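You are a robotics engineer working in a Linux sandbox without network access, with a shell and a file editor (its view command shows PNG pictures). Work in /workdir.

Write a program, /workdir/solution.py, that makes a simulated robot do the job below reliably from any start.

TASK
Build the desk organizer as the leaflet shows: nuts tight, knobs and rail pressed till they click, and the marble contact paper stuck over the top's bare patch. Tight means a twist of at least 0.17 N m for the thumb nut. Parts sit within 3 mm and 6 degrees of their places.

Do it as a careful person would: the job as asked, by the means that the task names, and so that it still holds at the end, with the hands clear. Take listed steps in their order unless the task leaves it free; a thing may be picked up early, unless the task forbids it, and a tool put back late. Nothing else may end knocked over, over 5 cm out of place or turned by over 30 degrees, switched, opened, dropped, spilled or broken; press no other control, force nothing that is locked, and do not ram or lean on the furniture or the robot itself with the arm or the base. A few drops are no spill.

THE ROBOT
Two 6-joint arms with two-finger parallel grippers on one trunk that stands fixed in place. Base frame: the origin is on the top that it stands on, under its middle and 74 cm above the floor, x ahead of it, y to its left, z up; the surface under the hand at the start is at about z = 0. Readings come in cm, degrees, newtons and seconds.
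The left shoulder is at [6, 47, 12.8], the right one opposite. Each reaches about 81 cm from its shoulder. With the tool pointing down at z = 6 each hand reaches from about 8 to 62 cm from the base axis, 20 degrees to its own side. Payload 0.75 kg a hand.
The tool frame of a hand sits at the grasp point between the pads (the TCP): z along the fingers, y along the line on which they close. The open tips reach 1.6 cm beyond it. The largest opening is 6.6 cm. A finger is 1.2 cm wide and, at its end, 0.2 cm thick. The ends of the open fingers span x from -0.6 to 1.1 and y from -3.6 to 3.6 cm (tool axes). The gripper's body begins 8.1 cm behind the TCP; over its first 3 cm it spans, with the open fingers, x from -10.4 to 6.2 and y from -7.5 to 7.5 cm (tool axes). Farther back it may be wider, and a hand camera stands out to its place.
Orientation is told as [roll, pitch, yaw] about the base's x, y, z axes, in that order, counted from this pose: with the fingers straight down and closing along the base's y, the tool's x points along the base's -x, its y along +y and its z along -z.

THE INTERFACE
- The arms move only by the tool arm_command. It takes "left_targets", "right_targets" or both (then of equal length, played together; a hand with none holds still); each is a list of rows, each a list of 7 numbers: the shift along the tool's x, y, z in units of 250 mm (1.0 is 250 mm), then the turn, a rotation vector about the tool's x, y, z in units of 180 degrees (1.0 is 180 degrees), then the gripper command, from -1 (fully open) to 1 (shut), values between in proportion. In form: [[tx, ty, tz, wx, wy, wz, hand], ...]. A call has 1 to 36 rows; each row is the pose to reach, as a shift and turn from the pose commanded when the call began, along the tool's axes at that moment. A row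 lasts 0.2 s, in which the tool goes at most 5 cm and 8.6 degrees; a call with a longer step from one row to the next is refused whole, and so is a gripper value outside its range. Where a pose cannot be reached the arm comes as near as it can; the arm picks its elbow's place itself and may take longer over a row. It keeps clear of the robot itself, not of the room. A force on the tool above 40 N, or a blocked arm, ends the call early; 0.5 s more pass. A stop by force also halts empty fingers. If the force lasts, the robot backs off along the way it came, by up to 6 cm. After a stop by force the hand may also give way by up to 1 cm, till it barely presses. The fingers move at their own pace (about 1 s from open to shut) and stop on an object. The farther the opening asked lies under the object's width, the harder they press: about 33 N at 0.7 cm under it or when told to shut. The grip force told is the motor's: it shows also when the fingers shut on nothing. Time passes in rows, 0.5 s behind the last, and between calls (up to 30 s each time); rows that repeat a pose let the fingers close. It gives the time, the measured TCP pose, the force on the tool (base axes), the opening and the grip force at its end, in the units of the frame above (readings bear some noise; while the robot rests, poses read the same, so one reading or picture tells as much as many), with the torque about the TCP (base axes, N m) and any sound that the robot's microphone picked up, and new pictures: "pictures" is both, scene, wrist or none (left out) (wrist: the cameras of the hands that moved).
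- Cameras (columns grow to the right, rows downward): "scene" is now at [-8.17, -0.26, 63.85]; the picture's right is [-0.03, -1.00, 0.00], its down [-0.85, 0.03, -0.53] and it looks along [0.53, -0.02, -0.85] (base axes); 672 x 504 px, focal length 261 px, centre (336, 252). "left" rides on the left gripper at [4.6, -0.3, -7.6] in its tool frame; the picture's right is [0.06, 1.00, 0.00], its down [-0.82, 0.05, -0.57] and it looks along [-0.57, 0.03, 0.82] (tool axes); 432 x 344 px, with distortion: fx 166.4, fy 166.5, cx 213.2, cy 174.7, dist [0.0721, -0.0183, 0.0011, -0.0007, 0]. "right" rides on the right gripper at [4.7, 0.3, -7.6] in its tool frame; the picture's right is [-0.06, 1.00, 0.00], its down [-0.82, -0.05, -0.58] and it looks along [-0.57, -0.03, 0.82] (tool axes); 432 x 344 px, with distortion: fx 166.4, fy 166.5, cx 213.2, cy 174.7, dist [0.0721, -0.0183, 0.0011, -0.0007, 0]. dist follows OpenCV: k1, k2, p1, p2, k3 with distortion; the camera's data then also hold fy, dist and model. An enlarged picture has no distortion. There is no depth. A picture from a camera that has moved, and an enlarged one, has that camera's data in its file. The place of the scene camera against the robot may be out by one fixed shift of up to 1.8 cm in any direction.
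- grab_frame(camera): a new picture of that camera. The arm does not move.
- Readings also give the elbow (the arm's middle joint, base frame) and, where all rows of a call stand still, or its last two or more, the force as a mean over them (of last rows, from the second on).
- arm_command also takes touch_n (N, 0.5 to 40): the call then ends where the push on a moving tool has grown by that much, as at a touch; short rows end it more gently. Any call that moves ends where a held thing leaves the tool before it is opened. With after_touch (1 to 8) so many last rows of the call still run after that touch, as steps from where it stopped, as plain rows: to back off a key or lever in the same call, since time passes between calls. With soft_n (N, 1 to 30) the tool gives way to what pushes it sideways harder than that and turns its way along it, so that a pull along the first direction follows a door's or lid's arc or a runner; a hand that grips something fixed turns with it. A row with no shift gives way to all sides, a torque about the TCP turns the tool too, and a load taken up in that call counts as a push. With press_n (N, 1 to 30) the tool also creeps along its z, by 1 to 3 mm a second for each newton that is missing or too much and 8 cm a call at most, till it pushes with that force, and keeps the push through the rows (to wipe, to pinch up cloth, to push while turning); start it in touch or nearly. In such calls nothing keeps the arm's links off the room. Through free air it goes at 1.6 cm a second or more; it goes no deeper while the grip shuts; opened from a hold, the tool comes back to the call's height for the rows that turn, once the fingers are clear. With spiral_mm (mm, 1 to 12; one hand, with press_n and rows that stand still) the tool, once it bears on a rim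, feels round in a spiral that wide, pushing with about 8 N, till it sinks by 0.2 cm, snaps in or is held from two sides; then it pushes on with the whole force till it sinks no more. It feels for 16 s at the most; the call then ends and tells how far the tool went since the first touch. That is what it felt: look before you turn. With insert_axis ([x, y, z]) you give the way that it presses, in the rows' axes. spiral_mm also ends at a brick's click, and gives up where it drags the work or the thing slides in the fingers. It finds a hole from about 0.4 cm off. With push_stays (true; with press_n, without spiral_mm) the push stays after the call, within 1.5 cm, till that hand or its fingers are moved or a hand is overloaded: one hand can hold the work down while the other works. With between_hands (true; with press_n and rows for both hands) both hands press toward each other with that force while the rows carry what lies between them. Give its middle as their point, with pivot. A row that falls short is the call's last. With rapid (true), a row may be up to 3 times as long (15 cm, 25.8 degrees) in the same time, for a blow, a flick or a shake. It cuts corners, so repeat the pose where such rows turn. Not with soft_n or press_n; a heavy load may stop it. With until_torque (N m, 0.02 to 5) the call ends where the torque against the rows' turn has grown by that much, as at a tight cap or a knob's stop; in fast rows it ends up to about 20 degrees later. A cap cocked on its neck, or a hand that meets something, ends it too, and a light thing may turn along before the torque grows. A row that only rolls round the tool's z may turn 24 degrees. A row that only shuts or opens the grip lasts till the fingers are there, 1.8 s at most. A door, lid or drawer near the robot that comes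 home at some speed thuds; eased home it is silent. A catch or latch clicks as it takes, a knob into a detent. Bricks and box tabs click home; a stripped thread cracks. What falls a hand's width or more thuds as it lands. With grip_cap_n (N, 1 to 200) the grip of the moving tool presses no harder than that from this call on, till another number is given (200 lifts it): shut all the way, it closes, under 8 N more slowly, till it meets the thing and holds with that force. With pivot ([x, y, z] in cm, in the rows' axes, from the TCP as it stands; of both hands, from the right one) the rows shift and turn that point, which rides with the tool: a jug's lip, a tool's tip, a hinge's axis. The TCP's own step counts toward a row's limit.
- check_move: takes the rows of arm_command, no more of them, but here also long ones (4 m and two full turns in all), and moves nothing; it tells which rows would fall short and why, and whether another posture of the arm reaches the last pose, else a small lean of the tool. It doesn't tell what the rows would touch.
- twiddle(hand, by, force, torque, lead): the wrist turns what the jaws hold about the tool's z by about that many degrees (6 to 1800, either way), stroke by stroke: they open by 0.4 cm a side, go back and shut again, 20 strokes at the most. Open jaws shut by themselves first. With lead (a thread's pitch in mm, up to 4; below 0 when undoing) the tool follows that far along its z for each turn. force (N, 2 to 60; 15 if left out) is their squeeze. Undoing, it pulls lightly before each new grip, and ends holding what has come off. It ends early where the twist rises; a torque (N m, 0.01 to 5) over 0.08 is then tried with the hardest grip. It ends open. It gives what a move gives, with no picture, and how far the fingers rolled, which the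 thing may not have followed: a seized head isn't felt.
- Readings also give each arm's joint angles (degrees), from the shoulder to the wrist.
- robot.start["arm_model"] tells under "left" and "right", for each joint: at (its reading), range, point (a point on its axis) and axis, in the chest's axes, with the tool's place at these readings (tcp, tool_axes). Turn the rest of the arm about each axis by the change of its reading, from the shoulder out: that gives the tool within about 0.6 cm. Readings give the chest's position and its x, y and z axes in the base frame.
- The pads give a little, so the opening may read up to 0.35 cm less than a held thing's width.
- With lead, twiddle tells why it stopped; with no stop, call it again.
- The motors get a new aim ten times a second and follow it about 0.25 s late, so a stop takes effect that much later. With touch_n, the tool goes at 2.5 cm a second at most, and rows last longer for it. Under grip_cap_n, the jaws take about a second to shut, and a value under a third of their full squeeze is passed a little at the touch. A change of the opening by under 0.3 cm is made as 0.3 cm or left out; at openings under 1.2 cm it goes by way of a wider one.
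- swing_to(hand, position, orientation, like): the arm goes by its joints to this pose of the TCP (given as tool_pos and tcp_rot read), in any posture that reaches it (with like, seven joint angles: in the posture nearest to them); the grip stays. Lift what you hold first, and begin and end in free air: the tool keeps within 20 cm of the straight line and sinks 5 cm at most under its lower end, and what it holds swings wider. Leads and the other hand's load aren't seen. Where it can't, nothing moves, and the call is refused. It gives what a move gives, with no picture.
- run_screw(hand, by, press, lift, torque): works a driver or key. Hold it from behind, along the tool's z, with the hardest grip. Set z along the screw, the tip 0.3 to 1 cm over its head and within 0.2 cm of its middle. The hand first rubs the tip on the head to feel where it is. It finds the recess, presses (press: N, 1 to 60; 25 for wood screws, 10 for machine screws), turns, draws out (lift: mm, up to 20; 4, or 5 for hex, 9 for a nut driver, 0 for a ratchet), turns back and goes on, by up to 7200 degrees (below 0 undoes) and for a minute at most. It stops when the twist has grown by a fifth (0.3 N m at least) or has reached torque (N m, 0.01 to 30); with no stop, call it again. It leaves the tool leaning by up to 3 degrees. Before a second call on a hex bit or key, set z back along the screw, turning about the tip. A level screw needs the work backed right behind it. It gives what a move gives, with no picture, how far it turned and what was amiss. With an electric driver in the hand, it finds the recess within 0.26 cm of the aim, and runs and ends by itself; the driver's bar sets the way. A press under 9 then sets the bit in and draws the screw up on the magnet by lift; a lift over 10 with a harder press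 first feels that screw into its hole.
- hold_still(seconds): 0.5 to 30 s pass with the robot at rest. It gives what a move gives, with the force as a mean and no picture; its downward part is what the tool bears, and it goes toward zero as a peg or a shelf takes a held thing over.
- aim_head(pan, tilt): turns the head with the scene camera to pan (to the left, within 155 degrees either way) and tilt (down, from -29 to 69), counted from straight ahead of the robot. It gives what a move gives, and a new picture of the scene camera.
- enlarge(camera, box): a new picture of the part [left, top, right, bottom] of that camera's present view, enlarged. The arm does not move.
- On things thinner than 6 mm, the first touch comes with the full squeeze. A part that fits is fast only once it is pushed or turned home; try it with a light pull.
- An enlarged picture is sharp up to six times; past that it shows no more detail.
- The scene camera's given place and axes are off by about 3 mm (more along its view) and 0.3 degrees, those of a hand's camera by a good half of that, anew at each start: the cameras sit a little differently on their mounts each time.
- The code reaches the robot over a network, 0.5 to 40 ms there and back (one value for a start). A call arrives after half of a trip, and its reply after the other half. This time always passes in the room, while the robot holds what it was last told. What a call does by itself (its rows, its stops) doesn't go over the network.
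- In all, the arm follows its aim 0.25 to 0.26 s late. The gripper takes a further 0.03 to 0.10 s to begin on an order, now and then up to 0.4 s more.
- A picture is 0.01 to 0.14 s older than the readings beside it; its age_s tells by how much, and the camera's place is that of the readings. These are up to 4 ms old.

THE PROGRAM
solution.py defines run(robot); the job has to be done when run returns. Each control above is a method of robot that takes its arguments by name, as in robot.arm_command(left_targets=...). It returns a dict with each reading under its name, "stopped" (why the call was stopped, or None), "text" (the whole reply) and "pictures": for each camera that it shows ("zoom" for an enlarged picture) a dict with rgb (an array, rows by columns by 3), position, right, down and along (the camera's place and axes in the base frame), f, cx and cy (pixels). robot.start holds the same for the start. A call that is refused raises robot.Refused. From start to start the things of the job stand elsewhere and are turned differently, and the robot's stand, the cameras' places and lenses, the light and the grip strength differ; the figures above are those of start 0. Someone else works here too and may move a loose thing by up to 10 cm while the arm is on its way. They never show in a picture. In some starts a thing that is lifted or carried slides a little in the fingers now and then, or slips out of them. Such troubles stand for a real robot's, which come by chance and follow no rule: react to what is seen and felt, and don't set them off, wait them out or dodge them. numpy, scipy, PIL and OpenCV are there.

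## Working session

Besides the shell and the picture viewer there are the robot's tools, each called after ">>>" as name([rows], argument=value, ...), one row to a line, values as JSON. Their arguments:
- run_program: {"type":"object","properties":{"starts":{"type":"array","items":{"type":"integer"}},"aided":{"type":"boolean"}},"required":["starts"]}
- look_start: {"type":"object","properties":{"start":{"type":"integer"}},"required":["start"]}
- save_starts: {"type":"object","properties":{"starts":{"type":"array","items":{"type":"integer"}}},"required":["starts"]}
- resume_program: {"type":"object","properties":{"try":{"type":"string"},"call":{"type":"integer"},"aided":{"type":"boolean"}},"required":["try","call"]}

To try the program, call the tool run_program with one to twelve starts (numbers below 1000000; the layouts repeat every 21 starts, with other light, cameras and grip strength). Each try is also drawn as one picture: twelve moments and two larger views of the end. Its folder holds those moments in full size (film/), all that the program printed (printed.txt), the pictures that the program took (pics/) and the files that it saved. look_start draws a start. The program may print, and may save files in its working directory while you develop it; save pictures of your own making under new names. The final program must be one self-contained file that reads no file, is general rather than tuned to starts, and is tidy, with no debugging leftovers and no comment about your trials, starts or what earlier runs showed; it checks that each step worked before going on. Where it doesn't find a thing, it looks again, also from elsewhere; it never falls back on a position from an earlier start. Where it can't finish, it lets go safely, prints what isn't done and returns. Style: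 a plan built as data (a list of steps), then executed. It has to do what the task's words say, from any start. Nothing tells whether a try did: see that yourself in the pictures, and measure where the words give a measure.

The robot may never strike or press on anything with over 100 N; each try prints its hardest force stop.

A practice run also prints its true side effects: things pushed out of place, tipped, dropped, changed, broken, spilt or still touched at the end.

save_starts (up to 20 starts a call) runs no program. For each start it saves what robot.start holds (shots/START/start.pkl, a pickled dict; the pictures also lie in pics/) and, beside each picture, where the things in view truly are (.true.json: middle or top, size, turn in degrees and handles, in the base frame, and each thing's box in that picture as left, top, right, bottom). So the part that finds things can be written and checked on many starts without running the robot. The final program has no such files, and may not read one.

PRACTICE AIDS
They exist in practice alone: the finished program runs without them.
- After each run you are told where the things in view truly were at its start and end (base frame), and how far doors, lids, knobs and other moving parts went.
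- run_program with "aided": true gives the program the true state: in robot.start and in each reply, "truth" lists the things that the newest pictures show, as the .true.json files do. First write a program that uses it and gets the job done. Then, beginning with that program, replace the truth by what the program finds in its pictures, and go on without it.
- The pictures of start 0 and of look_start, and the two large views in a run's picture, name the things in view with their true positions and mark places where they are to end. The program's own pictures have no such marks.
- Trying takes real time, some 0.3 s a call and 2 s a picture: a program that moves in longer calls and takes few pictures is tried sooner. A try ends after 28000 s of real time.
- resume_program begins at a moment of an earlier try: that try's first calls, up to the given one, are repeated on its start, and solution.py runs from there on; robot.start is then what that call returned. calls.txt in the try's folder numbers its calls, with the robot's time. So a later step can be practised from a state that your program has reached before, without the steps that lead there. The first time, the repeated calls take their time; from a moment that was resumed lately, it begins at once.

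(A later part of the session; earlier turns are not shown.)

>>> run_program(starts=[21,22,23,24,25,26,27,28,29,30,31,32], aided=true)

```text
start 21: the program ran to its end; ended at 6 s after 9 calls; force stops 0; side effects: none; picture: runs/042_start21/film.png
truly, at the start (base frame, cm): organizer base middle [32.0, 0.7, 4.2], turned -87.0 degrees; short upright middle [27.4, 40.1, 3.6], turned -81.0 degrees; short upright middle [29.4, 27.7, 3.6], turned -81.0 degrees; short upright middle [32.9, 34.6, 3.6], turned -81.0 degrees; back panel middle [37.5, 35.4, 3.6], turned -81.0 degrees; top panel middle [42.0, 36.1, 6.6], turned -81.0 degrees; little drawer middle [48.3, -28.7, 4.9], turned 103.0 degrees; little drawer middle [32.0, -45.2, 4.9], turned -179.0 degrees; tall cup middle [16.0, -27.1, 4.5], turned -104.0 degrees; short cup middle [8.9, -7.8, 2.3], turned -84.0 degrees; marble contact paper middle [35.8, -26.8, 6.0], turned -98.0 degrees; thumb nut middle [22.2, -8.1, 1.1], turned 173.0 degrees; thumb nut middle [63.0, -26.9, 1.1], turned 103.0 degrees; drawer knob middle [19.3, 10.4, 1.3], turned 72.0 degrees; brass rail middle [49.3, -5.3, 2.1], turned 46.0 degrees; peeling block middle [37.6, -27.1, 3.0], turned -98.0 degrees
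truly, at the end (base frame, cm): organizer base middle [32.0, 0.7, 4.2], turned -87.0 degrees; short upright middle [27.4, 40.1, 3.6], turned -81.0 degrees; short upright middle [29.4, 27.7, 3.6], turned -81.0 degrees; short upright middle [32.9, 34.6, 3.6], turned -81.0 degrees; back panel middle [37.5, 35.4, 3.6], turned -81.0 degrees; top panel middle [42.0, 36.1, 6.6], turned -81.0 degrees; little drawer middle [48.3, -28.7, 4.9], turned 103.0 degrees; little drawer middle [32.0, -45.2, 4.9], turned -179.0 degrees; tall cup middle [16.0, -27.1, 4.5], turned -104.0 degrees; short cup middle [8.9, -7.8, 2.3], turned -84.0 degrees; marble contact paper middle [35.8, -26.8, 6.0], turned -98.0 degrees; thumb nut middle [22.2, -8.1, 1.1], turned 173.0 degrees; thumb nut middle [63.0, -26.9, 1.1], turned 103.0 degrees; drawer knob middle [19.3, 10.4, 1.3], turned 72.0 degrees; brass rail middle [49.3, -5.3, 2.1], turned 46.0 degrees; kraft bag middle [42.8, 62.5, 6.4]

start 22: the program ran to its end; ended at 6 s after 9 calls; force stops 0; side effects: none; picture: runs/042_start22/film.png
truly, at the start (base frame, cm): organizer base middle [22.9, 2.7, 4.2], turned -12.0 degrees; short upright middle [24.3, 39.0, 3.6], turned -82.0 degrees; short upright middle [26.0, 26.6, 3.6], turned -82.0 degrees; short upright middle [29.7, 33.4, 3.6], turned -82.0 degrees; back panel middle [34.3, 34.0, 3.6], turned -82.0 degrees; top panel middle [38.8, 34.7, 6.6], turned -82.0 degrees; little drawer middle [57.3, -35.6, 4.9], turned -36.0 degrees; little drawer middle [49.2, -16.8, 4.9], turned 100.0 degrees; tall cup middle [13.6, -23.3, 4.5], turned 164.0 degrees; short cup middle [29.6, -42.3, 2.3], turned -6.0 degrees; marble contact paper middle [36.6, -23.1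, 6.0], turned -96.0 degrees; thumb nut middle [20.5, -43.3, 1.1], turned 21.0 degrees; thumb nut middle [38.6, -42.3, 1.1], turned 145.0 degrees; drawer knob middle [20.2, -16.5, 1.3], turned -84.0 degrees; drawer knob middle [25.0, 16.9, 1.3], turned -5.0 degrees; brass rail middle [50.3, 24.1, 2.1], turned 96.0 degrees
truly, at the end (base frame, cm): organizer base middle [22.9, 2.7, 4.2], turned -12.0 degrees; short upright middle [24.3, 39.0, 3.6], turned -82.0 degrees; short upright middle [26.0, 26.6, 3.6], turned -82.0 degrees; short upright middle [29.7, 33.4, 3.6], turned -82.0 degrees; back panel middle [34.3, 34.0, 3.6], turned -82.0 degrees; top panel middle [38.8, 34.7, 6.6], turned -82.0 degrees; little drawer middle [57.3, -35.6, 4.9], turned -36.0 degrees; little drawer middle [49.2, -16.8, 4.9], turned 100.0 degrees; tall cup middle [13.6, -23.3, 4.5], turned 164.0 degrees; short cup middle [29.6, -42.3, 2.3], turned -6.0 degrees; marble contact paper middle [36.6, -23.1, 6.0], turned -96.0 degrees; thumb nut middle [20.5, -43.3, 1.1], turned 21.0 degrees; thumb nut middle [38.6, -42.3, 1.1], turned 145.0 degrees; drawer knob middle [20.2, -16.5, 1.3], turned -84.0 degrees; drawer knob middle [25.0, 16.9, 1.3], turned -5.0 degrees; brass rail middle [50.3, 24.1, 2.1], turned 96.0 degrees

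start 23: the program ran to its end; ended at 5 s after 9 calls; force stops 0; side effects: none; picture: runs/042_start23/film.png
truly, at the start (base frame, cm): organizer base middle [26.8, 2.0, 4.2], turned -90.0 degrees; short upright middle [17.8, 37.4, 3.6], turned -83.0 degrees; short upright middle [19.5, 24.9, 3.6], turned -83.0 degrees; short upright middle [23.2, 31.7, 3.6], turned -83.0 degrees; back panel middle [27.8, 32.3, 3.6], turned -83.0 degrees; top panel middle [32.3, 32.9, 6.6], turned -83.0 degrees; little drawer middle [46.3, -18.2, 4.9], turned -75.0 degrees; little drawer middle [20.2, -20.9, 4.9], turned -77.0 degrees; tall cup middle [31.9, -50.3, 4.5], turned -60.0 degrees; short cup middle [10.3, -0.2, 2.3], turned 20.0 degrees; marble contact paper middle [33.9, -26.2, 6.0], turned -89.0 degrees; thumb nut middle [16.4, 1.0, 1.1], turned -42.0 degrees; thumb nut middle [21.2, -31.1, 1.1], turned 140.0 degrees; drawer knob middle [48.4, 10.5, 1.3], turned -152.0 degrees; drawer knob middle [48.9, -29.3, 1.3], turned -32.0 degrees; brass rail middle [41.7, 12.2, 0.4], turned 131.0 degrees
truly, at the end (base frame, cm): organizer base middle [26.8, 2.0, 4.2], turned -90.0 degrees; short upright middle [17.8, 37.4, 3.6], turned -83.0 degrees; short upright middle [19.5, 24.9, 3.6], turned -83.0 degrees; short upright middle [23.2, 31.7, 3.6], turned -83.0 degrees; back panel middle [27.8, 32.3, 3.6], turned -83.0 degrees; top panel middle [32.3, 32.9, 6.6], turned -83.0 degrees; little drawer middle [46.3, -18.2, 4.9], turned -75.0 degrees; little drawer middle [20.2, -20.9, 4.9], turned -77.0 degrees; tall cup middle [31.9, -50.3, 4.5], turned -60.0 degrees; short cup middle [10.3, -0.2, 2.3], turned 20.0 degrees; marble contact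 paper middle [33.9, -26.2, 6.0], turned -89.0 degrees; thumb nut middle [16.4, 1.0, 1.1], turned -42.0 degrees; thumb nut middle [21.2, -31.1, 1.1], turned 140.0 degrees; drawer knob middle [48.4, 10.5, 1.3], turned -152.0 degrees; drawer knob middle [48.9, -29.3, 1.3], turned -32.0 degrees; brass rail middle [41.7, 12.2, 0.4], turned 131.0 degrees

start 24: the program ran to its end; ended at 6 s after 9 calls; force stops 0; side effects: none; picture: runs/042_start24/film.png
truly, at the start (base frame, cm): organizer base middle [31.5, -1.7, 4.2], turned -88.0 degrees; short upright middle [19.4, 37.2, 3.6], turned -106.0 degrees; short upright middle [16.0, 25.1, 3.6], turned -106.0 degrees; short upright middle [22.1, 29.9, 3.6], turned -106.0 degrees; back panel middle [26.6, 28.6, 3.6], turned -106.0 degrees; top panel middle [31.0, 27.4, 6.6], turned -106.0 degrees; little drawer middle [55.2, -22.0, 4.9], turned 141.0 degrees; little drawer middle [19.9, -41.1, 4.9], turned 102.0 degrees; tall cup middle [34.6, -52.6, 4.5], turned 68.0 degrees; short cup middle [19.3, -14.1, 2.3], turned -174.0 degrees; marble contact paper middle [26.8, -34.3, 6.0], turned -93.0 degrees; thumb nut middle [48.2, -18.3, 1.1], turned -2.0 degrees; thumb nut middle [42.7, -15.9, 1.1], turned -92.0 degrees; drawer knob middle [47.3, 33.3, 1.3], turned 178.0 degrees; drawer knob middle [48.0, 26.1, 1.3], turned 138.0 degrees; brass rail middle [45.4, -2.6, 3.2], turned -91.0 degrees
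truly, at the end (base frame, cm): organizer base middle [31.5, -1.7, 4.2], turned -88.0 degrees; short upright middle [19.4, 37.2, 3.6], turned -106.0 degrees; short upright middle [16.0, 25.1, 3.6], turned -106.0 degrees; short upright middle [22.1, 29.9, 3.6], turned -106.0 degrees; back panel middle [26.6, 28.6, 3.6], turned -106.0 degrees; top panel middle [31.0, 27.4, 6.6], turned -106.0 degrees; little drawer middle [55.2, -22.0, 4.9], turned 141.0 degrees; little drawer middle [19.9, -41.1, 4.9], turned 102.0 degrees; tall cup middle [34.6, -52.6, 4.5], turned 68.0 degrees; short cup middle [19.3, -14.1, 2.3], turned -174.0 degrees; marble contact paper middle [26.8, -34.3, 6.0], turned -93.0 degrees; thumb nut middle [48.2, -18.3, 1.1], turned -2.0 degrees; thumb nut middle [42.7, -15.9, 1.1], turned -92.0 degrees; drawer knob middle [47.3, 33.3, 1.3], turned 178.0 degrees; drawer knob middle [48.0, 26.1, 1.3], turned 138.0 degrees; brass rail middle [45.4, -2.6, 3.2], turned -91.0 degrees

start 25: the program ran to its end; ended at 6 s after 9 calls; force stops 0; side effects: none; picture: runs/042_start25/film.png
truly, at the start (base frame, cm): organizer base middle [32.2, -10.7, 4.2], turned -90.0 degrees; short upright middle [14.6, 26.1, 3.6], turned -66.0 degrees; short upright middle [19.8, 14.6, 3.6], turned -66.0 degrees; short upright middle [21.4, 22.2, 3.6], turned -66.0 degrees; back panel middle [25.6, 24.2, 3.6], turned -66.0 degrees; top panel middle [29.7, 26.1, 6.6], turned -66.0 degrees; little drawer middle [47.6, -34.3, 4.9], turned 77.0 degrees; little drawer middle [48.8, -46.7, 4.9], turned -143.0 degrees; tall cup middle [36.1, -54.0, 4.5], turned 13.0 degrees; short cup middle [20.4, 0.2, 2.3], turned 36.0 degrees; marble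 contact paper middle [35.6, -37.2, 6.0], turned -92.0 degrees; thumb nut middle [25.6, -42.4, 1.1], turned -57.0 degrees; thumb nut middle [18.3, -11.1, 1.1], turned 89.0 degrees; drawer knob middle [50.9, 10.5, 1.3], turned -81.0 degrees; brass rail middle [54.1, -5.2, 2.1], turned -84.0 degrees; fittings block middle [45.8, -8.0, 0.9], turned -90.0 degrees
truly, at the end (base frame, cm): organizer base middle [32.2, -10.7, 4.2], turned -90.0 degrees; short upright middle [14.6, 26.1, 3.6], turned -66.0 degrees; short upright middle [19.8, 14.6, 3.6], turned -66.0 degrees; short upright middle [21.4, 22.2, 3.6], turned -66.0 degrees; back panel middle [25.6, 24.2, 3.6], turned -66.0 degrees; top panel middle [29.7, 26.1, 6.6], turned -66.0 degrees; little drawer middle [47.6, -34.3, 4.9], turned 77.0 degrees; little drawer middle [48.8, -46.7, 4.9], turned -143.0 degrees; tall cup middle [36.1, -54.0, 4.5], turned 13.0 degrees; short cup middle [20.4, 0.2, 2.3], turned 36.0 degrees; marble contact paper middle [35.6, -37.2, 6.0], turned -92.0 degrees; thumb nut middle [25.6, -42.4, 1.1], turned -57.0 degrees; thumb nut middle [18.3, -11.1, 1.1], turned 89.0 degrees; drawer knob middle [50.9, 10.5, 1.3], turned -81.0 degrees; brass rail middle [54.1, -5.2, 2.1], turned -84.0 degrees; kraft bag middle [42.8, 52.5, 6.4]

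start 26: the program ran to its end; ended at 4 s after 9 calls; force stops 0; side effects: none; picture: runs/042_start26/film.png
truly, at the start (base frame, cm): organizer base middle [32.5, -10.4, 4.2], turned -95.0 degrees; short upright middle [22.2, 32.4, 3.6], turned -95.0 degrees; short upright middle [21.0, 19.9, 3.6], turned -95.0 degrees; short upright middle [26.2, 25.7, 3.6], turned -95.0 degrees; back panel middle [30.8, 25.3, 3.6], turned -95.0 degrees; top panel middle [35.4, 24.9, 6.6], turned -95.0 degrees; little drawer middle [57.2, -35.3, 4.9], turned 53.0 degrees; little drawer middle [17.4, -32.7, 4.9], turned -77.0 degrees; tall cup middle [29.9, -37.4, 4.5], turned 86.0 degrees; short cup middle [22.8, -46.1, 2.3], turned -174.0 degrees; marble contact paper middle [40.8, -37.6, 6.0], turned -88.0 degrees; thumb nut middle [24.7, -30.9, 1.1], turned 119.0 degrees; thumb nut middle [6.7, -15.6, 1.1], turned -3.0 degrees; drawer knob middle [17.6, -17.3, 1.3], turned 42.0 degrees; drawer knob middle [21.9, -10.3, 1.3], turned -17.0 degrees; brass rail middle [52.0, -13.5, 0.4], turned 79.0 degrees
truly, at the end (base frame, cm): organizer base middle [32.5, -10.4, 4.2], turned -95.0 degrees; short upright middle [22.2, 32.4, 3.6], turned -95.0 degrees; short upright middle [21.0, 19.9, 3.6], turned -95.0 degrees; short upright middle [26.2, 25.7, 3.6], turned -95.0 degrees; back panel middle [30.8, 25.3, 3.6], turned -95.0 degrees; top panel middle [35.4, 24.9, 6.6], turned -95.0 degrees; little drawer middle [57.2, -35.3, 4.9], turned 53.0 degrees; little drawer middle [17.4, -32.7, 4.9], turned -77.0 degrees; tall cup middle [29.9, -37.4, 4.5], turned 86.0 degrees; short cup middle [22.8, -46.1, 2.3], turned -174.0 degrees; marble contact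 paper middle [40.8, -37.6, 6.0], turned -88.0 degrees; thumb nut middle [24.7, -30.9, 1.1], turned 119.0 degrees; thumb nut middle [6.7, -15.6, 1.1], turned -3.0 degrees; drawer knob middle [17.6, -17.3, 1.3], turned 42.0 degrees; drawer knob middle [21.9, -10.3, 1.3], turned -17.0 degrees; brass rail middle [52.0, -13.5, 0.4], turned 79.0 degrees

start 27: the program ran to its end; ended at 6 s after 9 calls; force stops 0; side effects: none; picture: runs/042_start27/film.png
truly, at the start (base frame, cm): organizer base middle [31.6, -6.2, 4.2], turned 94.0 degrees; short upright middle [24.8, 31.6, 3.6], turned -85.0 degrees; short upright middle [26.0, 19.1, 3.6], turned -85.0 degrees; short upright middle [29.9, 25.8, 3.6], turned -85.0 degrees; back panel middle [34.5, 26.3, 3.6], turned -85.0 degrees; top panel middle [39.1, 26.7, 6.6], turned -85.0 degrees; little drawer middle [48.5, -29.2, 4.9], turned -50.0 degrees; little drawer middle [59.7, -39.9, 4.9], turned -4.0 degrees; tall cup middle [23.2, -46.6, 4.5], turned -151.0 degrees; short cup middle [48.3, -49.1, 2.3], turned 6.0 degrees; marble contact paper middle [36.6, -32.6, 6.0], turned -95.0 degrees; thumb nut middle [37.8, -45.7, 1.1], turned 144.0 degrees; thumb nut middle [25.9, -32.1, 1.1], turned 9.0 degrees; drawer knob middle [44.3, 14.4, 1.3], turned -84.0 degrees; drawer knob middle [52.8, -4.3, 1.3], turned 74.0 degrees; brass rail middle [18.8, -4.4, 2.1], turned 69.0 degrees
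truly, at the end (base frame, cm): organizer base middle [31.6, -6.2, 4.2], turned 94.0 degrees; short upright middle [24.8, 31.6, 3.6], turned -85.0 degrees; short upright middle [26.0, 19.1, 3.6], turned -85.0 degrees; short upright middle [29.9, 25.8, 3.6], turned -85.0 degrees; back panel middle [34.5, 26.3, 3.6], turned -85.0 degrees; top panel middle [39.1, 26.7, 6.6], turned -85.0 degrees; little drawer middle [48.5, -29.2, 4.9], turned -50.0 degrees; little drawer middle [59.7, -39.9, 4.9], turned -4.0 degrees; tall cup middle [23.2, -46.6, 4.5], turned -151.0 degrees; short cup middle [48.3, -49.1, 2.3], turned 6.0 degrees; marble contact paper middle [36.6, -32.6, 6.0], turned -95.0 degrees; thumb nut middle [37.8, -45.7, 1.1], turned 144.0 degrees; thumb nut middle [25.9, -32.1, 1.1], turned 9.0 degrees; drawer knob middle [44.3, 14.4, 1.3], turned -84.0 degrees; drawer knob middle [52.8, -4.3, 1.3], turned 74.0 degrees; brass rail middle [18.8, -4.4, 2.1], turned 69.0 degrees

start 28: the program ran to its end; ended at 4 s after 9 calls; force stops 0; side effects: none; picture: runs/042_start28/film.png
truly, at the start (base frame, cm): organizer base middle [28.3, -1.8, 4.2], turned -91.0 degrees; short upright middle [13.4, 32.9, 3.6], turned -82.0 degrees; short upright middle [15.1, 20.5, 3.6], turned -82.0 degrees; short upright middle [18.8, 27.3, 3.6], turned -82.0 degrees; back panel middle [23.4, 28.0, 3.6], turned -82.0 degrees; top panel middle [27.9, 28.6, 6.6], turned -82.0 degrees; little drawer middle [40.3, -25.1, 4.9], turned 176.0 degrees; little drawer middle [31.9, -53.3, 4.9], turned -168.0 degrees; tall cup middle [49.5, -42.4, 4.5], turned 133.0 degrees; short cup middle [1.8, -28.9, 2.3], turned -15.0 degrees; marble contact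 paper middle [25.2, -34.2, 6.0], turned -102.0 degrees; thumb nut middle [19.0, -31.8, 1.1], turned 152.0 degrees; drawer knob middle [45.0, 32.5, 1.3], turned -103.0 degrees; drawer knob middle [42.8, -34.4, 1.3], turned -152.0 degrees; brass rail middle [12.6, -14.9, 2.1], turned 152.0 degrees; kraft bag middle [37.8, 57.5, 6.4]
truly, at the end (base frame, cm): organizer base middle [28.3, -1.8, 4.2], turned -91.0 degrees; short upright middle [13.4, 32.9, 3.6], turned -82.0 degrees; short upright middle [15.1, 20.5, 3.6], turned -82.0 degrees; short upright middle [18.8, 27.3, 3.6], turned -82.0 degrees; back panel middle [23.4, 28.0, 3.6], turned -82.0 degrees; top panel middle [27.9, 28.6, 6.6], turned -82.0 degrees; little drawer middle [40.3, -25.1, 4.9], turned 176.0 degrees; little drawer middle [31.9, -53.3, 4.9], turned -168.0 degrees; tall cup middle [49.5, -42.4, 4.5], turned 133.0 degrees; short cup middle [1.8, -28.9, 2.3], turned -15.0 degrees; marble contact paper middle [25.2, -34.2, 6.0], turned -102.0 degrees; thumb nut middle [19.0, -31.8, 1.1], turned 152.0 degrees; thumb nut middle [49.4, -27.2, 1.1], turned 72.0 degrees; drawer knob middle [45.0, 32.5, 1.3], turned -103.0 degrees; drawer knob middle [42.8, -34.4, 1.3], turned -152.0 degrees; brass rail middle [12.6, -14.9, 2.1], turned 152.0 degrees

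start 29: the program ran to its end; ended at 6 s after 9 calls; force stops 0; side effects: none; picture: runs/042_start29/film.png
truly, at the start (base frame, cm): organizer base middle [33.1, 0.4, 4.2], turned -94.0 degrees; short upright middle [35.5, 42.3, 3.6], turned -114.0 degrees; short upright middle [30.4, 30.8, 3.6], turned -114.0 degrees; short upright middle [37.2, 34.7, 3.6], turned -114.0 degrees; back panel middle [41.4, 32.8, 3.6], turned -114.0 degrees; top panel middle [45.6, 30.9, 6.6], turned -114.0 degrees; little drawer middle [45.2, -14.8, 4.9], turned 96.0 degrees; little drawer middle [59.3, -37.5, 4.9], turned -40.0 degrees; tall cup middle [60.7, -24.4, 4.5], turned -94.0 degrees; short cup middle [28.1, -41.6, 2.3], turned -17.0 degrees; marble contact paper middle [30.9, -28.5, 6.0], turned -62.0 degrees; thumb nut middle [16.7, 1.3, 1.1], turned 66.0 degrees; thumb nut middle [39.4, -41.7, 1.1], turned 127.0 degrees; drawer knob middle [21.7, 22.0, 1.3], turned 115.0 degrees; drawer knob middle [22.2, -3.4, 1.3], turned 79.0 degrees; brass rail middle [51.2, -2.2, 2.1], turned -115.0 degrees
truly, at the end (base frame, cm): organizer base middle [33.1, 0.4, 4.2], turned -94.0 degrees; short upright middle [35.5, 42.3, 3.6], turned -114.0 degrees; short upright middle [30.4, 30.8, 3.6], turned -114.0 degrees; short upright middle [37.2, 34.7, 3.6], turned -114.0 degrees; back panel middle [41.4, 32.8, 3.6], turned -114.0 degrees; top panel middle [45.6, 30.9, 6.6], turned -114.0 degrees; little drawer middle [45.2, -14.8, 4.9], turned 96.0 degrees; little drawer middle [59.3, -37.5, 4.9], turned -40.0 degrees; tall cup middle [60.7, -24.4, 4.5], turned -94.0 degrees; short cup middle [28.1, -41.6, 2.3], turned -17.0 degrees; marble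 contact paper middle [30.9, -28.5, 6.0], turned -62.0 degrees; thumb nut middle [16.7, 1.3, 1.1], turned 66.0 degrees; thumb nut middle [39.4, -41.7, 1.1], turned 127.0 degrees; drawer knob middle [21.7, 22.0, 1.3], turned 115.0 degrees; drawer knob middle [22.2, -3.4, 1.3], turned 79.0 degrees; brass rail middle [51.2, -2.2, 2.1], turned -115.0 degrees

start 30: the program ran to its end; ended at 5 s after 9 calls; force stops 0; side effects: none; picture: runs/042_start30/film.png
truly, at the start (base frame, cm): organizer base middle [25.0, 3.5, 4.2], turned -106.0 degrees; short upright middle [34.3, 42.2, 3.6], turned -91.0 degrees; short upright middle [34.1, 29.6, 3.6], turned -91.0 degrees; short upright middle [38.8, 35.8, 3.6], turned -91.0 degrees; back panel middle [43.4, 35.8, 3.6], turned -91.0 degrees; top panel middle [48.0, 35.7, 6.6], turned -91.0 degrees; little drawer middle [59.3, -30.2, 4.9], turned -61.0 degrees; little drawer middle [40.4, -44.5, 4.9], turned -179.0 degrees; tall cup middle [31.4, -45.2, 4.5], turned -122.0 degrees; short cup middle [31.8, -26.5, 2.3], turned 83.0 degrees; marble contact paper middle [43.6, -25.8, 6.0], turned -87.0 degrees; thumb nut middle [21.7, -22.7, 1.1], turned 73.0 degrees; thumb nut middle [15.9, -24.7, 1.1], turned 141.0 degrees; drawer knob middle [52.2, -3.1, 1.3], turned 137.0 degrees; drawer knob middle [54.1, 23.5, 1.3], turned 43.0 degrees; brass rail middle [45.7, 17.1, 2.1], turned 176.0 degrees
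truly, at the end (base frame, cm): organizer base middle [25.0, 3.5, 4.2], turned -106.0 degrees; short upright middle [34.3, 42.2, 3.6], turned -91.0 degrees; short upright middle [34.1, 29.6, 3.6], turned -91.0 degrees; short upright middle [38.8, 35.8, 3.6], turned -91.0 degrees; back panel middle [43.4, 35.8, 3.6], turned -91.0 degrees; top panel middle [48.0, 35.7, 6.6], turned -91.0 degrees; little drawer middle [59.3, -30.2, 4.9], turned -61.0 degrees; little drawer middle [40.4, -44.5, 4.9], turned -179.0 degrees; tall cup middle [31.4, -45.2, 4.5], turned -122.0 degrees; short cup middle [31.8, -26.5, 2.3], turned 83.0 degrees; marble contact paper middle [43.6, -25.8, 6.0], turned -87.0 degrees; thumb nut middle [21.7, -22.7, 1.1], turned 73.0 degrees; thumb nut middle [15.9, -24.7, 1.1], turned 141.0 degrees; drawer knob middle [52.2, -3.1, 1.3], turned 137.0 degrees; drawer knob middle [54.1, 23.5, 1.3], turned 43.0 degrees; brass rail middle [45.7, 17.1, 2.1], turned 176.0 degrees

start 31: the program ran to its end; ended at 6 s after 9 calls; force stops 0; side effects: none; picture: runs/042_start31/film.png
truly, at the start (base frame, cm): organizer base middle [29.7, 0.9, 4.2], turned -89.0 degrees; short upright middle [26.9, 42.9, 3.6], turned -110.0 degrees; short upright middle [22.6, 31.1, 3.6], turned -110.0 degrees; short upright middle [29.1, 35.4, 3.6], turned -110.0 degrees; back panel middle [33.4, 33.8, 3.6], turned -110.0 degrees; top panel middle [37.7, 32.2, 6.6], turned -110.0 degrees; little drawer middle [52.0, -19.2, 4.9], turned -82.0 degrees; little drawer middle [62.8, -34.0, 4.9], turned -1.0 degrees; tall cup middle [19.5, -23.5, 4.5], turned -145.0 degrees; short cup middle [14.5, 4.0, 2.3], turned 60.0 degrees; marble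 contact paper middle [38.5, -26.0, 6.0], turned -86.0 degrees; thumb nut middle [32.3, -28.8, 1.1], turned 39.0 degrees; thumb nut middle [50.7, -47.8, 1.1], turned 111.0 degrees; drawer knob middle [40.6, -7.0, 1.3], turned 60.0 degrees; drawer knob middle [44.9, -9.1, 1.3], turned -16.0 degrees; brass rail middle [43.0, 12.6, 0.4], turned 64.0 degrees
truly, at the end (base frame, cm): organizer base middle [29.7, 0.9, 4.2], turned -89.0 degrees; short upright middle [26.9, 42.9, 3.6], turned -110.0 degrees; short upright middle [22.6, 31.1, 3.6], turned -110.0 degrees; short upright middle [29.1, 35.4, 3.6], turned -110.0 degrees; back panel middle [33.4, 33.8, 3.6], turned -110.0 degrees; top panel middle [37.7, 32.2, 6.6], turned -110.0 degrees; little drawer middle [52.0, -19.2, 4.9], turned -82.0 degrees; little drawer middle [62.8, -34.0, 4.9], turned -1.0 degrees; tall cup middle [19.5, -23.5, 4.5], turned -145.0 degrees; short cup middle [14.5, 4.0, 2.3], turned 60.0 degrees; marble contact paper middle [38.5, -26.0, 6.0], turned -86.0 degrees; thumb nut middle [32.3, -28.8, 1.1], turned 39.0 degrees; thumb nut middle [50.7, -47.8, 1.1], turned 111.0 degrees; drawer knob middle [40.6, -7.0, 1.3], turned 60.0 degrees; drawer knob middle [44.9, -9.1, 1.3], turned -16.0 degrees; brass rail middle [43.0, 12.6, 0.4], turned 64.0 degrees

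start 32: the program ran to its end; ended at 6 s after 9 calls; force stops 0; side effects: none; picture: runs/042_start32/film.png
truly, at the start (base frame, cm): organizer base middle [17.2, 11.0, 4.2], turned -90.0 degrees; short upright middle [33.3, 36.2, 3.6], turned -76.0 degrees; short upright middle [36.4, 23.9, 3.6], turned -76.0 degrees; short upright middle [39.3, 31.2, 3.6], turned -76.0 degrees; back panel middle [43.8, 32.3, 3.6], turned -76.0 degrees; top panel middle [48.2, 33.4, 6.6], turned -76.0 degrees; little drawer middle [50.1, -32.3, 4.9], turned -9.0 degrees; little drawer middle [48.6, -11.2, 4.9], turned 1.0 degrees; tall cup middle [58.1, -20.1, 4.5], turned -169.0 degrees; short cup middle [39.5, -14.0, 2.3], turned 83.0 degrees; marble contact paper middle [38.5, -29.1, 6.0], turned -90.0 degrees; thumb nut middle [31.9, -22.9, 1.1], turned 165.0 degrees; thumb nut middle [37.9, -41.4, 1.1], turned 159.0 degrees; drawer knob middle [49.5, -16.3, 1.3], turned -141.0 degrees; drawer knob middle [39.6, -7.2, 1.3], turned 155.0 degrees; brass rail middle [37.5, 10.7, 0.4], turned 144.0 degrees
truly, at the end (base frame, cm): organizer base middle [17.2, 11.0, 4.2], turned -90.0 degrees; short upright middle [33.3, 36.2, 3.6], turned -76.0 degrees; short upright middle [36.4, 23.9, 3.6], turned -76.0 degrees; short upright middle [39.3, 31.2, 3.6], turned -76.0 degrees; back panel middle [43.8, 32.3, 3.6], turned -76.0 degrees; top panel middle [48.2, 33.4, 6.6], turned -76.0 degrees; little drawer middle [50.1, -32.3, 4.9], turned -9.0 degrees; little drawer middle [48.6, -11.2, 4.9], turned 1.0 degrees; tall cup middle [58.1, -20.1, 4.5], turned -169.0 degrees; short cup middle [39.5, -14.0, 2.3], turned 83.0 degrees; marble contact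 paper middle [38.5, -29.1, 6.0], turned -90.0 degrees; thumb nut middle [31.9, -22.9, 1.1], turned 165.0 degrees; thumb nut middle [37.9, -41.4, 1.1], turned 159.0 degrees; drawer knob middle [49.5, -16.3, 1.3], turned -141.0 degrees; drawer knob middle [39.6, -7.2, 1.3], turned 155.0 degrees; brass rail middle [37.5, 10.7, 0.4], turned 144.0 degrees
```

>>> run_program(starts=[33,34,35,36,37,38,39,40], aided=true)

```text
start 33: the program ran to its end; ended at 5 s after 9 calls; force stops 0; side effects: none; picture: runs/043_start33/film.png
truly, at the start (base frame, cm): organizer base middle [34.4, 3.7, 4.2], turned -90.0 degrees; short upright middle [20.0, 42.4, 3.6], turned -88.0 degrees; short upright middle [20.5, 29.8, 3.6], turned -88.0 degrees; short upright middle [24.9, 36.3, 3.6], turned -88.0 degrees; back panel middle [29.5, 36.5, 3.6], turned -88.0 degrees; top panel middle [34.1, 36.6, 6.6], turned -88.0 degrees; little drawer middle [49.8, -16.8, 4.9], turned -56.0 degrees; little drawer middle [46.2, -40.3, 4.9], turned -178.0 degrees; tall cup middle [17.2, -27.3, 4.5], turned 28.0 degrees; short cup middle [14.9, 5.3, 2.3], turned 104.0 degrees; marble contact paper middle [38.4, -27.7, 6.0], turned -87.0 degrees; thumb nut middle [26.4, -28.1, 1.1], turned 119.0 degrees; thumb nut middle [21.9, -15.8, 1.1], turned 145.0 degrees; drawer knob middle [52.7, -0.9, 1.3], turned -83.0 degrees; drawer knob middle [52.4, 15.5, 1.3], turned 4.0 degrees; brass rail middle [50.0, 1.7, 3.2], turned -100.0 degrees
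truly, at the end (base frame, cm): organizer base middle [34.4, 3.7, 4.2], turned -90.0 degrees; short upright middle [20.0, 42.4, 3.6], turned -88.0 degrees; short upright middle [20.5, 29.8, 3.6], turned -88.0 degrees; short upright middle [24.9, 36.3, 3.6], turned -88.0 degrees; back panel middle [29.5, 36.5, 3.6], turned -88.0 degrees; top panel middle [34.1, 36.6, 6.6], turned -88.0 degrees; little drawer middle [49.8, -16.8, 4.9], turned -56.0 degrees; little drawer middle [46.2, -40.3, 4.9], turned -178.0 degrees; tall cup middle [17.2, -27.3, 4.5], turned 28.0 degrees; short cup middle [14.9, 5.3, 2.3], turned 104.0 degrees; marble contact paper middle [38.4, -27.7, 6.0], turned -87.0 degrees; thumb nut middle [26.4, -28.1, 1.1], turned 119.0 degrees; thumb nut middle [21.9, -15.8, 1.1], turned 145.0 degrees; drawer knob middle [52.7, -0.9, 1.3], turned -83.0 degrees; drawer knob middle [52.4, 15.5, 1.3], turned 4.0 degrees; brass rail middle [50.0, 1.7, 3.2], turned -100.0 degrees

start 34: the program ran to its end; ended at 5 s after 9 calls; force stops 0; side effects: none; picture: runs/043_start34/film.png
truly, at the start (base frame, cm): organizer base middle [28.0, 1.7, 4.2], turned -90.0 degrees; short upright middle [32.2, 39.8, 3.6], turned -98.0 degrees; short upright middle [30.5, 27.3, 3.6], turned -98.0 degrees; short upright middle [35.9, 32.9, 3.6], turned -98.0 degrees; back panel middle [40.5, 32.3, 3.6], turned -98.0 degrees; top panel middle [45.0, 31.7, 6.6], turned -98.0 degrees; little drawer middle [37.7, -43.3, 4.9], turned 107.0 degrees; little drawer middle [57.5, -21.7, 4.9], turned -156.0 degrees; tall cup middle [18.9, -28.2, 4.5], turned -131.0 degrees; short cup middle [23.2, -45.0, 2.3], turned 3.0 degrees; marble contact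 paper middle [39.3, -28.7, 6.0], turned -81.0 degrees; thumb nut middle [27.4, -17.7, 1.1], turned -162.0 degrees; thumb nut middle [21.1, -35.9, 1.1], turned 21.0 degrees; drawer knob middle [44.6, -9.1, 1.3], turned -157.0 degrees; drawer knob middle [43.2, -13.7, 1.3], turned 177.0 degrees; brass rail middle [46.8, 0.6, 2.1], turned -115.0 degrees
truly, at the end (base frame, cm): organizer base middle [28.0, 1.7, 4.2], turned -90.0 degrees; short upright middle [32.2, 39.8, 3.6], turned -98.0 degrees; short upright middle [30.5, 27.3, 3.6], turned -98.0 degrees; short upright middle [35.9, 32.9, 3.6], turned -98.0 degrees; back panel middle [40.5, 32.3, 3.6], turned -98.0 degrees; top panel middle [45.0, 31.7, 6.6], turned -98.0 degrees; little drawer middle [37.7, -43.3, 4.9], turned 107.0 degrees; little drawer middle [57.5, -21.7, 4.9], turned -156.0 degrees; tall cup middle [18.9, -28.2, 4.5], turned -131.0 degrees; short cup middle [23.2, -45.0, 2.3], turned 3.0 degrees; marble contact paper middle [39.3, -28.7, 6.0], turned -81.0 degrees; thumb nut middle [27.4, -17.7, 1.1], turned -162.0 degrees; thumb nut middle [21.1, -35.9, 1.1], turned 21.0 degrees; drawer knob middle [44.6, -9.1, 1.3], turned -157.0 degrees; drawer knob middle [43.2, -13.7, 1.3], turned 177.0 degrees; brass rail middle [46.8, 0.6, 2.1], turned -115.0 degrees

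start 35: the program ran to its end; ended at 5 s after 9 calls; force stops 0; side effects: none; picture: runs/043_start35/film.png
truly, at the start (base frame, cm): organizer base middle [31.4, -3.8, 4.2], turned -90.0 degrees; short upright middle [16.4, 35.3, 3.6], turned -88.0 degrees; short upright middle [16.8, 22.7, 3.6], turned -88.0 degrees; short upright middle [21.2, 29.2, 3.6], turned -88.0 degrees; back panel middle [25.8, 29.4, 3.6], turned -88.0 degrees; top panel middle [30.4, 29.5, 6.6], turned -88.0 degrees; little drawer middle [57.6, -33.7, 4.9], turned -129.0 degrees; little drawer middle [32.5, -52.9, 4.9], turned 53.0 degrees; tall cup middle [19.3, -46.9, 4.5], turned 14.0 degrees; short cup middle [17.7, -8.8, 2.3], turned 51.0 degrees; marble contact paper middle [39.7, -31.6, 6.0], turned -74.0 degrees; thumb nut middle [27.5, -38.5, 1.1], turned -134.0 degrees; thumb nut middle [24.8, -31.4, 1.1], turned 79.0 degrees; drawer knob middle [49.8, -28.6, 1.3], turned 179.0 degrees; drawer knob middle [19.4, 8.2, 1.3], turned -71.0 degrees; brass rail middle [45.7, 11.1, 2.1], turned -35.0 degrees
truly, at the end (base frame, cm): organizer base middle [31.4, -3.8, 4.2], turned -90.0 degrees; short upright middle [16.4, 35.3, 3.6], turned -88.0 degrees; short upright middle [16.8, 22.7, 3.6], turned -88.0 degrees; short upright middle [21.2, 29.2, 3.6], turned -88.0 degrees; back panel middle [25.8, 29.4, 3.6], turned -88.0 degrees; top panel middle [30.4, 29.5, 6.6], turned -88.0 degrees; little drawer middle [57.6, -33.7, 4.9], turned -129.0 degrees; little drawer middle [32.5, -52.9, 4.9], turned 53.0 degrees; tall cup middle [19.3, -46.9, 4.5], turned 14.0 degrees; short cup middle [17.7, -8.8, 2.3], turned 51.0 degrees; marble contact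 paper middle [39.7, -31.6, 6.0], turned -74.0 degrees; thumb nut middle [27.5, -38.5, 1.1], turned -134.0 degrees; thumb nut middle [24.8, -31.4, 1.1], turned 79.0 degrees; drawer knob middle [49.8, -28.6, 1.3], turned 179.0 degrees; drawer knob middle [19.4, 8.2, 1.3], turned -71.0 degrees; brass rail middle [45.7, 11.1, 2.1], turned -35.0 degrees

start 36: the program ran to its end; ended at 6 s after 9 calls; force stops 0; side effects: none; picture: runs/043_start36/film.png
truly, at the start (base frame, cm): organizer base middle [26.4, -4.1, 4.2], turned -90.0 degrees; short upright middle [20.8, 31.7, 3.6], turned -81.0 degrees; short upright middle [22.8, 19.3, 3.6], turned -81.0 degrees; short upright middle [26.3, 26.2, 3.6], turned -81.0 degrees; back panel middle [30.9, 27.0, 3.6], turned -81.0 degrees; top panel middle [35.4, 27.7, 6.6], turned -81.0 degrees; little drawer middle [9.7, -22.8, 4.9], turned -147.0 degrees; little drawer middle [35.6, -50.3, 4.9], turned -129.0 degrees; tall cup middle [20.5, -32.0, 4.5], turned -31.0 degrees; short cup middle [25.9, -24.5, 2.3], turned -174.0 degrees; marble contact paper middle [38.1, -29.4, 6.0], turned -98.0 degrees; thumb nut middle [24.7, -51.1, 1.1], turned 3.0 degrees; thumb nut middle [11.4, -0.6, 1.1], turned -110.0 degrees; drawer knob middle [49.0, -10.5, 1.3], turned 103.0 degrees; drawer knob middle [35.5, 0.7, 1.3], turned -132.0 degrees; brass rail middle [42.2, 9.8, 2.1], turned 164.0 degrees
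truly, at the end (base frame, cm): organizer base middle [26.4, -4.1, 4.2], turned -90.0 degrees; short upright middle [20.8, 31.7, 3.6], turned -81.0 degrees; short upright middle [22.8, 19.3, 3.6], turned -81.0 degrees; short upright middle [26.3, 26.2, 3.6], turned -81.0 degrees; back panel middle [30.9, 27.0, 3.6], turned -81.0 degrees; top panel middle [35.4, 27.7, 6.6], turned -81.0 degrees; little drawer middle [9.7, -22.8, 4.9], turned -147.0 degrees; little drawer middle [35.6, -50.3, 4.9], turned -129.0 degrees; tall cup middle [20.5, -32.0, 4.5], turned -31.0 degrees; short cup middle [25.9, -24.5, 2.3], turned -174.0 degrees; marble contact paper middle [38.1, -29.4, 6.0], turned -98.0 degrees; thumb nut middle [24.7, -51.1, 1.1], turned 3.0 degrees; thumb nut middle [11.4, -0.6, 1.1], turned -110.0 degrees; drawer knob middle [49.0, -10.5, 1.3], turned 103.0 degrees; drawer knob middle [35.5, 0.7, 1.3], turned -132.0 degrees; brass rail middle [42.2, 9.8, 2.1], turned 164.0 degrees

start 37: the program ran to its end; ended at 6 s after 9 calls; force stops 0; side effects: none; picture: runs/043_start37/film.png
truly, at the start (base frame, cm): organizer base middle [22.9, 0.6, 4.2], turned 86.0 degrees; short upright middle [26.5, 40.6, 3.6], turned -85.0 degrees; short upright middle [27.6, 28.1, 3.6], turned -85.0 degrees; short upright middle [31.6, 34.7, 3.6], turned -85.0 degrees; back panel middle [36.2, 35.1, 3.6], turned -85.0 degrees; top panel middle [40.8, 35.5, 6.6], turned -85.0 degrees; little drawer middle [37.9, -14.6, 4.9], turned -38.0 degrees; little drawer middle [43.5, -40.9, 4.9], turned 155.0 degrees; tall cup middle [0.8, -12.6, 4.5], turned 65.0 degrees; short cup middle [11.1, -7.8, 2.3], turned 89.0 degrees; marble contact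 paper middle [26.0, -31.0, 6.0], turned -75.0 degrees; thumb nut middle [19.2, -45.5, 1.1], turned -43.0 degrees; thumb nut middle [44.1, -31.1, 1.1], turned 135.0 degrees; drawer knob middle [35.8, -26.6, 1.3], turned 156.0 degrees; drawer knob middle [18.6, -20.7, 1.3], turned -148.0 degrees; brass rail middle [40.3, 12.1, 2.1], turned -90.0 degrees
truly, at the end (base frame, cm): organizer base middle [22.9, 0.6, 4.2], turned 86.0 degrees; short upright middle [26.5, 40.6, 3.6], turned -85.0 degrees; short upright middle [27.6, 28.1, 3.6], turned -85.0 degrees; short upright middle [31.6, 34.7, 3.6], turned -85.0 degrees; back panel middle [36.2, 35.1, 3.6], turned -85.0 degrees; top panel middle [40.8, 35.5, 6.6], turned -85.0 degrees; little drawer middle [37.9, -14.6, 4.9], turned -38.0 degrees; little drawer middle [43.5, -40.9, 4.9], turned 155.0 degrees; tall cup middle [0.8, -12.6, 4.5], turned 65.0 degrees; short cup middle [11.1, -7.8, 2.3], turned 89.0 degrees; marble contact paper middle [26.0, -31.0, 6.0], turned -75.0 degrees; thumb nut middle [19.2, -45.5, 1.1], turned -43.0 degrees; thumb nut middle [44.1, -31.1, 1.1], turned 135.0 degrees; drawer knob middle [35.8, -26.6, 1.3], turned 156.0 degrees; drawer knob middle [18.6, -20.7, 1.3], turned -148.0 degrees; brass rail middle [40.3, 12.1, 2.1], turned -90.0 degrees

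start 38: the program ran to its end; ended at 5 s after 9 calls; force stops 0; side effects: none; picture: runs/043_start38/film.png
truly, at the start (base frame, cm): organizer base middle [21.0, 0.2, 4.2], turned 102.0 degrees; short upright middle [23.0, 39.9, 3.6], turned -90.0 degrees; short upright middle [23.1, 27.3, 3.6], turned -90.0 degrees; short upright middle [27.7, 33.6, 3.6], turned -90.0 degrees; back panel middle [32.3, 33.7, 3.6], turned -90.0 degrees; top panel middle [36.9, 33.7, 6.6], turned -90.0 degrees; little drawer middle [52.8, -31.9, 4.9], turned -79.0 degrees; little drawer middle [20.9, -43.4, 4.9], turned -60.0 degrees; tall cup middle [6.4, -22.6, 4.5], turned 43.0 degrees; short cup middle [27.0, -29.7, 2.3], turned -140.0 degrees; marble contact paper middle [40.5, -28.0, 6.0], turned -108.0 degrees; thumb nut middle [34.8, -49.3, 1.1], turned -122.0 degrees; thumb nut middle [45.8, -13.5, 1.1], turned 52.0 degrees; drawer knob middle [41.3, -14.3, 1.3], turned 90.0 degrees; drawer knob middle [46.7, 15.3, 1.3], turned 41.0 degrees; brass rail middle [40.5, 0.0, 2.1], turned 92.0 degrees
truly, at the end (base frame, cm): organizer base middle [21.0, 0.2, 4.2], turned 102.0 degrees; short upright middle [23.0, 39.9, 3.6], turned -90.0 degrees; short upright middle [23.1, 27.3, 3.6], turned -90.0 degrees; short upright middle [27.7, 33.6, 3.6], turned -90.0 degrees; back panel middle [32.3, 33.7, 3.6], turned -90.0 degrees; top panel middle [36.9, 33.7, 6.6], turned -90.0 degrees; little drawer middle [52.8, -31.9, 4.9], turned -79.0 degrees; little drawer middle [20.9, -43.4, 4.9], turned -60.0 degrees; tall cup middle [6.4, -22.6, 4.5], turned 43.0 degrees; short cup middle [27.0, -29.7, 2.3], turned -140.0 degrees; marble contact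 paper middle [40.5, -28.0, 6.0], turned -108.0 degrees; thumb nut middle [34.8, -49.3, 1.1], turned -122.0 degrees; thumb nut middle [45.8, -13.5, 1.1], turned 52.0 degrees; drawer knob middle [41.3, -14.3, 1.3], turned 90.0 degrees; drawer knob middle [46.7, 15.3, 1.3], turned 41.0 degrees; brass rail middle [40.5, 0.0, 2.1], turned 92.0 degrees

start 39: the program ran to its end; ended at 4 s after 9 calls; force stops 0; side effects: none; picture: runs/043_start39/film.png
truly, at the start (base frame, cm): organizer base middle [22.6, 6.2, 4.2], turned -129.0 degrees; short upright middle [25.9, 42.3, 3.6], turned -92.0 degrees; short upright middle [25.5, 29.7, 3.6], turned -92.0 degrees; short upright middle [30.3, 35.8, 3.6], turned -92.0 degrees; back panel middle [34.9, 35.7, 3.6], turned -92.0 degrees; top panel middle [39.5, 35.6, 6.6], turned -92.0 degrees; little drawer middle [25.3, -31.1, 4.9], turned 100.0 degrees; little drawer middle [54.3, -37.3, 4.9], turned -28.0 degrees; tall cup middle [60.1, -26.8, 4.5], turned -174.0 degrees; short cup middle [32.5, -42.1, 2.3], turned 102.0 degrees; marble contact paper middle [35.3, -27.5, 6.0], turned -103.0 degrees; thumb nut middle [16.1, -16.1, 1.1], turned -44.0 degrees; thumb nut middle [16.6, -31.4, 1.1], turned -158.0 degrees; drawer knob middle [48.9, 28.4, 1.3], turned -61.0 degrees; drawer knob middle [17.2, -21.9, 1.3], turned 133.0 degrees; brass rail middle [49.0, -20.3, 2.1], turned 131.0 degrees
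truly, at the end (base frame, cm): organizer base middle [22.6, 6.2, 4.2], turned -129.0 degrees; short upright middle [25.9, 42.3, 3.6], turned -92.0 degrees; short upright middle [25.5, 29.7, 3.6], turned -92.0 degrees; short upright middle [30.3, 35.8, 3.6], turned -92.0 degrees; back panel middle [34.9, 35.7, 3.6], turned -92.0 degrees; top panel middle [39.5, 35.6, 6.6], turned -92.0 degrees; little drawer middle [25.3, -31.1, 4.9], turned 100.0 degrees; little drawer middle [54.3, -37.3, 4.9], turned -28.0 degrees; tall cup middle [60.1, -26.8, 4.5], turned -174.0 degrees; short cup middle [32.5, -42.1, 2.3], turned 102.0 degrees; marble contact paper middle [35.3, -27.5, 6.0], turned -103.0 degrees; thumb nut middle [16.1, -16.1, 1.1], turned -44.0 degrees; thumb nut middle [16.6, -31.4, 1.1], turned -158.0 degrees; drawer knob middle [48.9, 28.4, 1.3], turned -61.0 degrees; drawer knob middle [17.2, -21.9, 1.3], turned 133.0 degrees; brass rail middle [49.0, -20.3, 2.1], turned 131.0 degrees

start 40: the program ran to its end; ended at 6 s after 9 calls; force stops 0; side effects: none; picture: runs/043_start40/film.png
truly, at the start (base frame, cm): organizer base middle [31.5, 0.8, 4.2], turned -91.0 degrees; short upright middle [29.9, 36.9, 3.6], turned -91.0 degrees; short upright middle [29.7, 24.3, 3.6], turned -91.0 degrees; short upright middle [34.4, 30.6, 3.6], turned -91.0 degrees; back panel middle [39.0, 30.5, 3.6], turned -91.0 degrees; top panel middle [43.6, 30.4, 6.6], turned -91.0 degrees; little drawer middle [15.7, -29.5, 4.9], turned -153.0 degrees; little drawer middle [65.1, -36.9, 4.9], turned -175.0 degrees; tall cup middle [53.7, -32.7, 4.5], turned -44.0 degrees; short cup middle [47.5, -11.8, 2.3], turned -142.0 degrees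; marble contact paper middle [39.1, -27.4, 6.0], turned -75.0 degrees; thumb nut middle [28.7, -23.2, 1.1], turned -126.0 degrees; thumb nut middle [24.8, -32.1, 1.1], turned -1.0 degrees; drawer knob middle [24.7, 30.0, 1.3], turned -50.0 degrees; drawer knob middle [53.7, 12.2, 1.3], turned -175.0 degrees; brass rail middle [16.5, 3.4, 2.1], turned -105.0 degrees
truly, at the end (base frame, cm): organizer base middle [31.5, 0.8, 4.2], turned -91.0 degrees; short upright middle [29.9, 36.9, 3.6], turned -91.0 degrees; short upright middle [29.7, 24.3, 3.6], turned -91.0 degrees; short upright middle [34.4, 30.6, 3.6], turned -91.0 degrees; back panel middle [39.0, 30.5, 3.6], turned -91.0 degrees; top panel middle [43.6, 30.4, 6.6], turned -91.0 degrees; little drawer middle [15.7, -29.5, 4.9], turned -153.0 degrees; little drawer middle [65.1, -36.9, 4.9], turned -175.0 degrees; tall cup middle [53.7, -32.7, 4.5], turned -44.0 degrees; short cup middle [47.5, -11.8, 2.3], turned -142.0 degrees; marble contact paper middle [39.1, -27.4, 6.0], turned -75.0 degrees; thumb nut middle [28.7, -23.2, 1.1], turned -126.0 degrees; thumb nut middle [24.8, -32.1, 1.1], turned -1.0 degrees; drawer knob middle [24.7, 30.0, 1.3], turned -50.0 degrees; drawer knob middle [53.7, 12.2, 1.3], turned -175.0 degrees; brass rail middle [16.5, 3.4, 2.1], turned -105.0 degrees
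```

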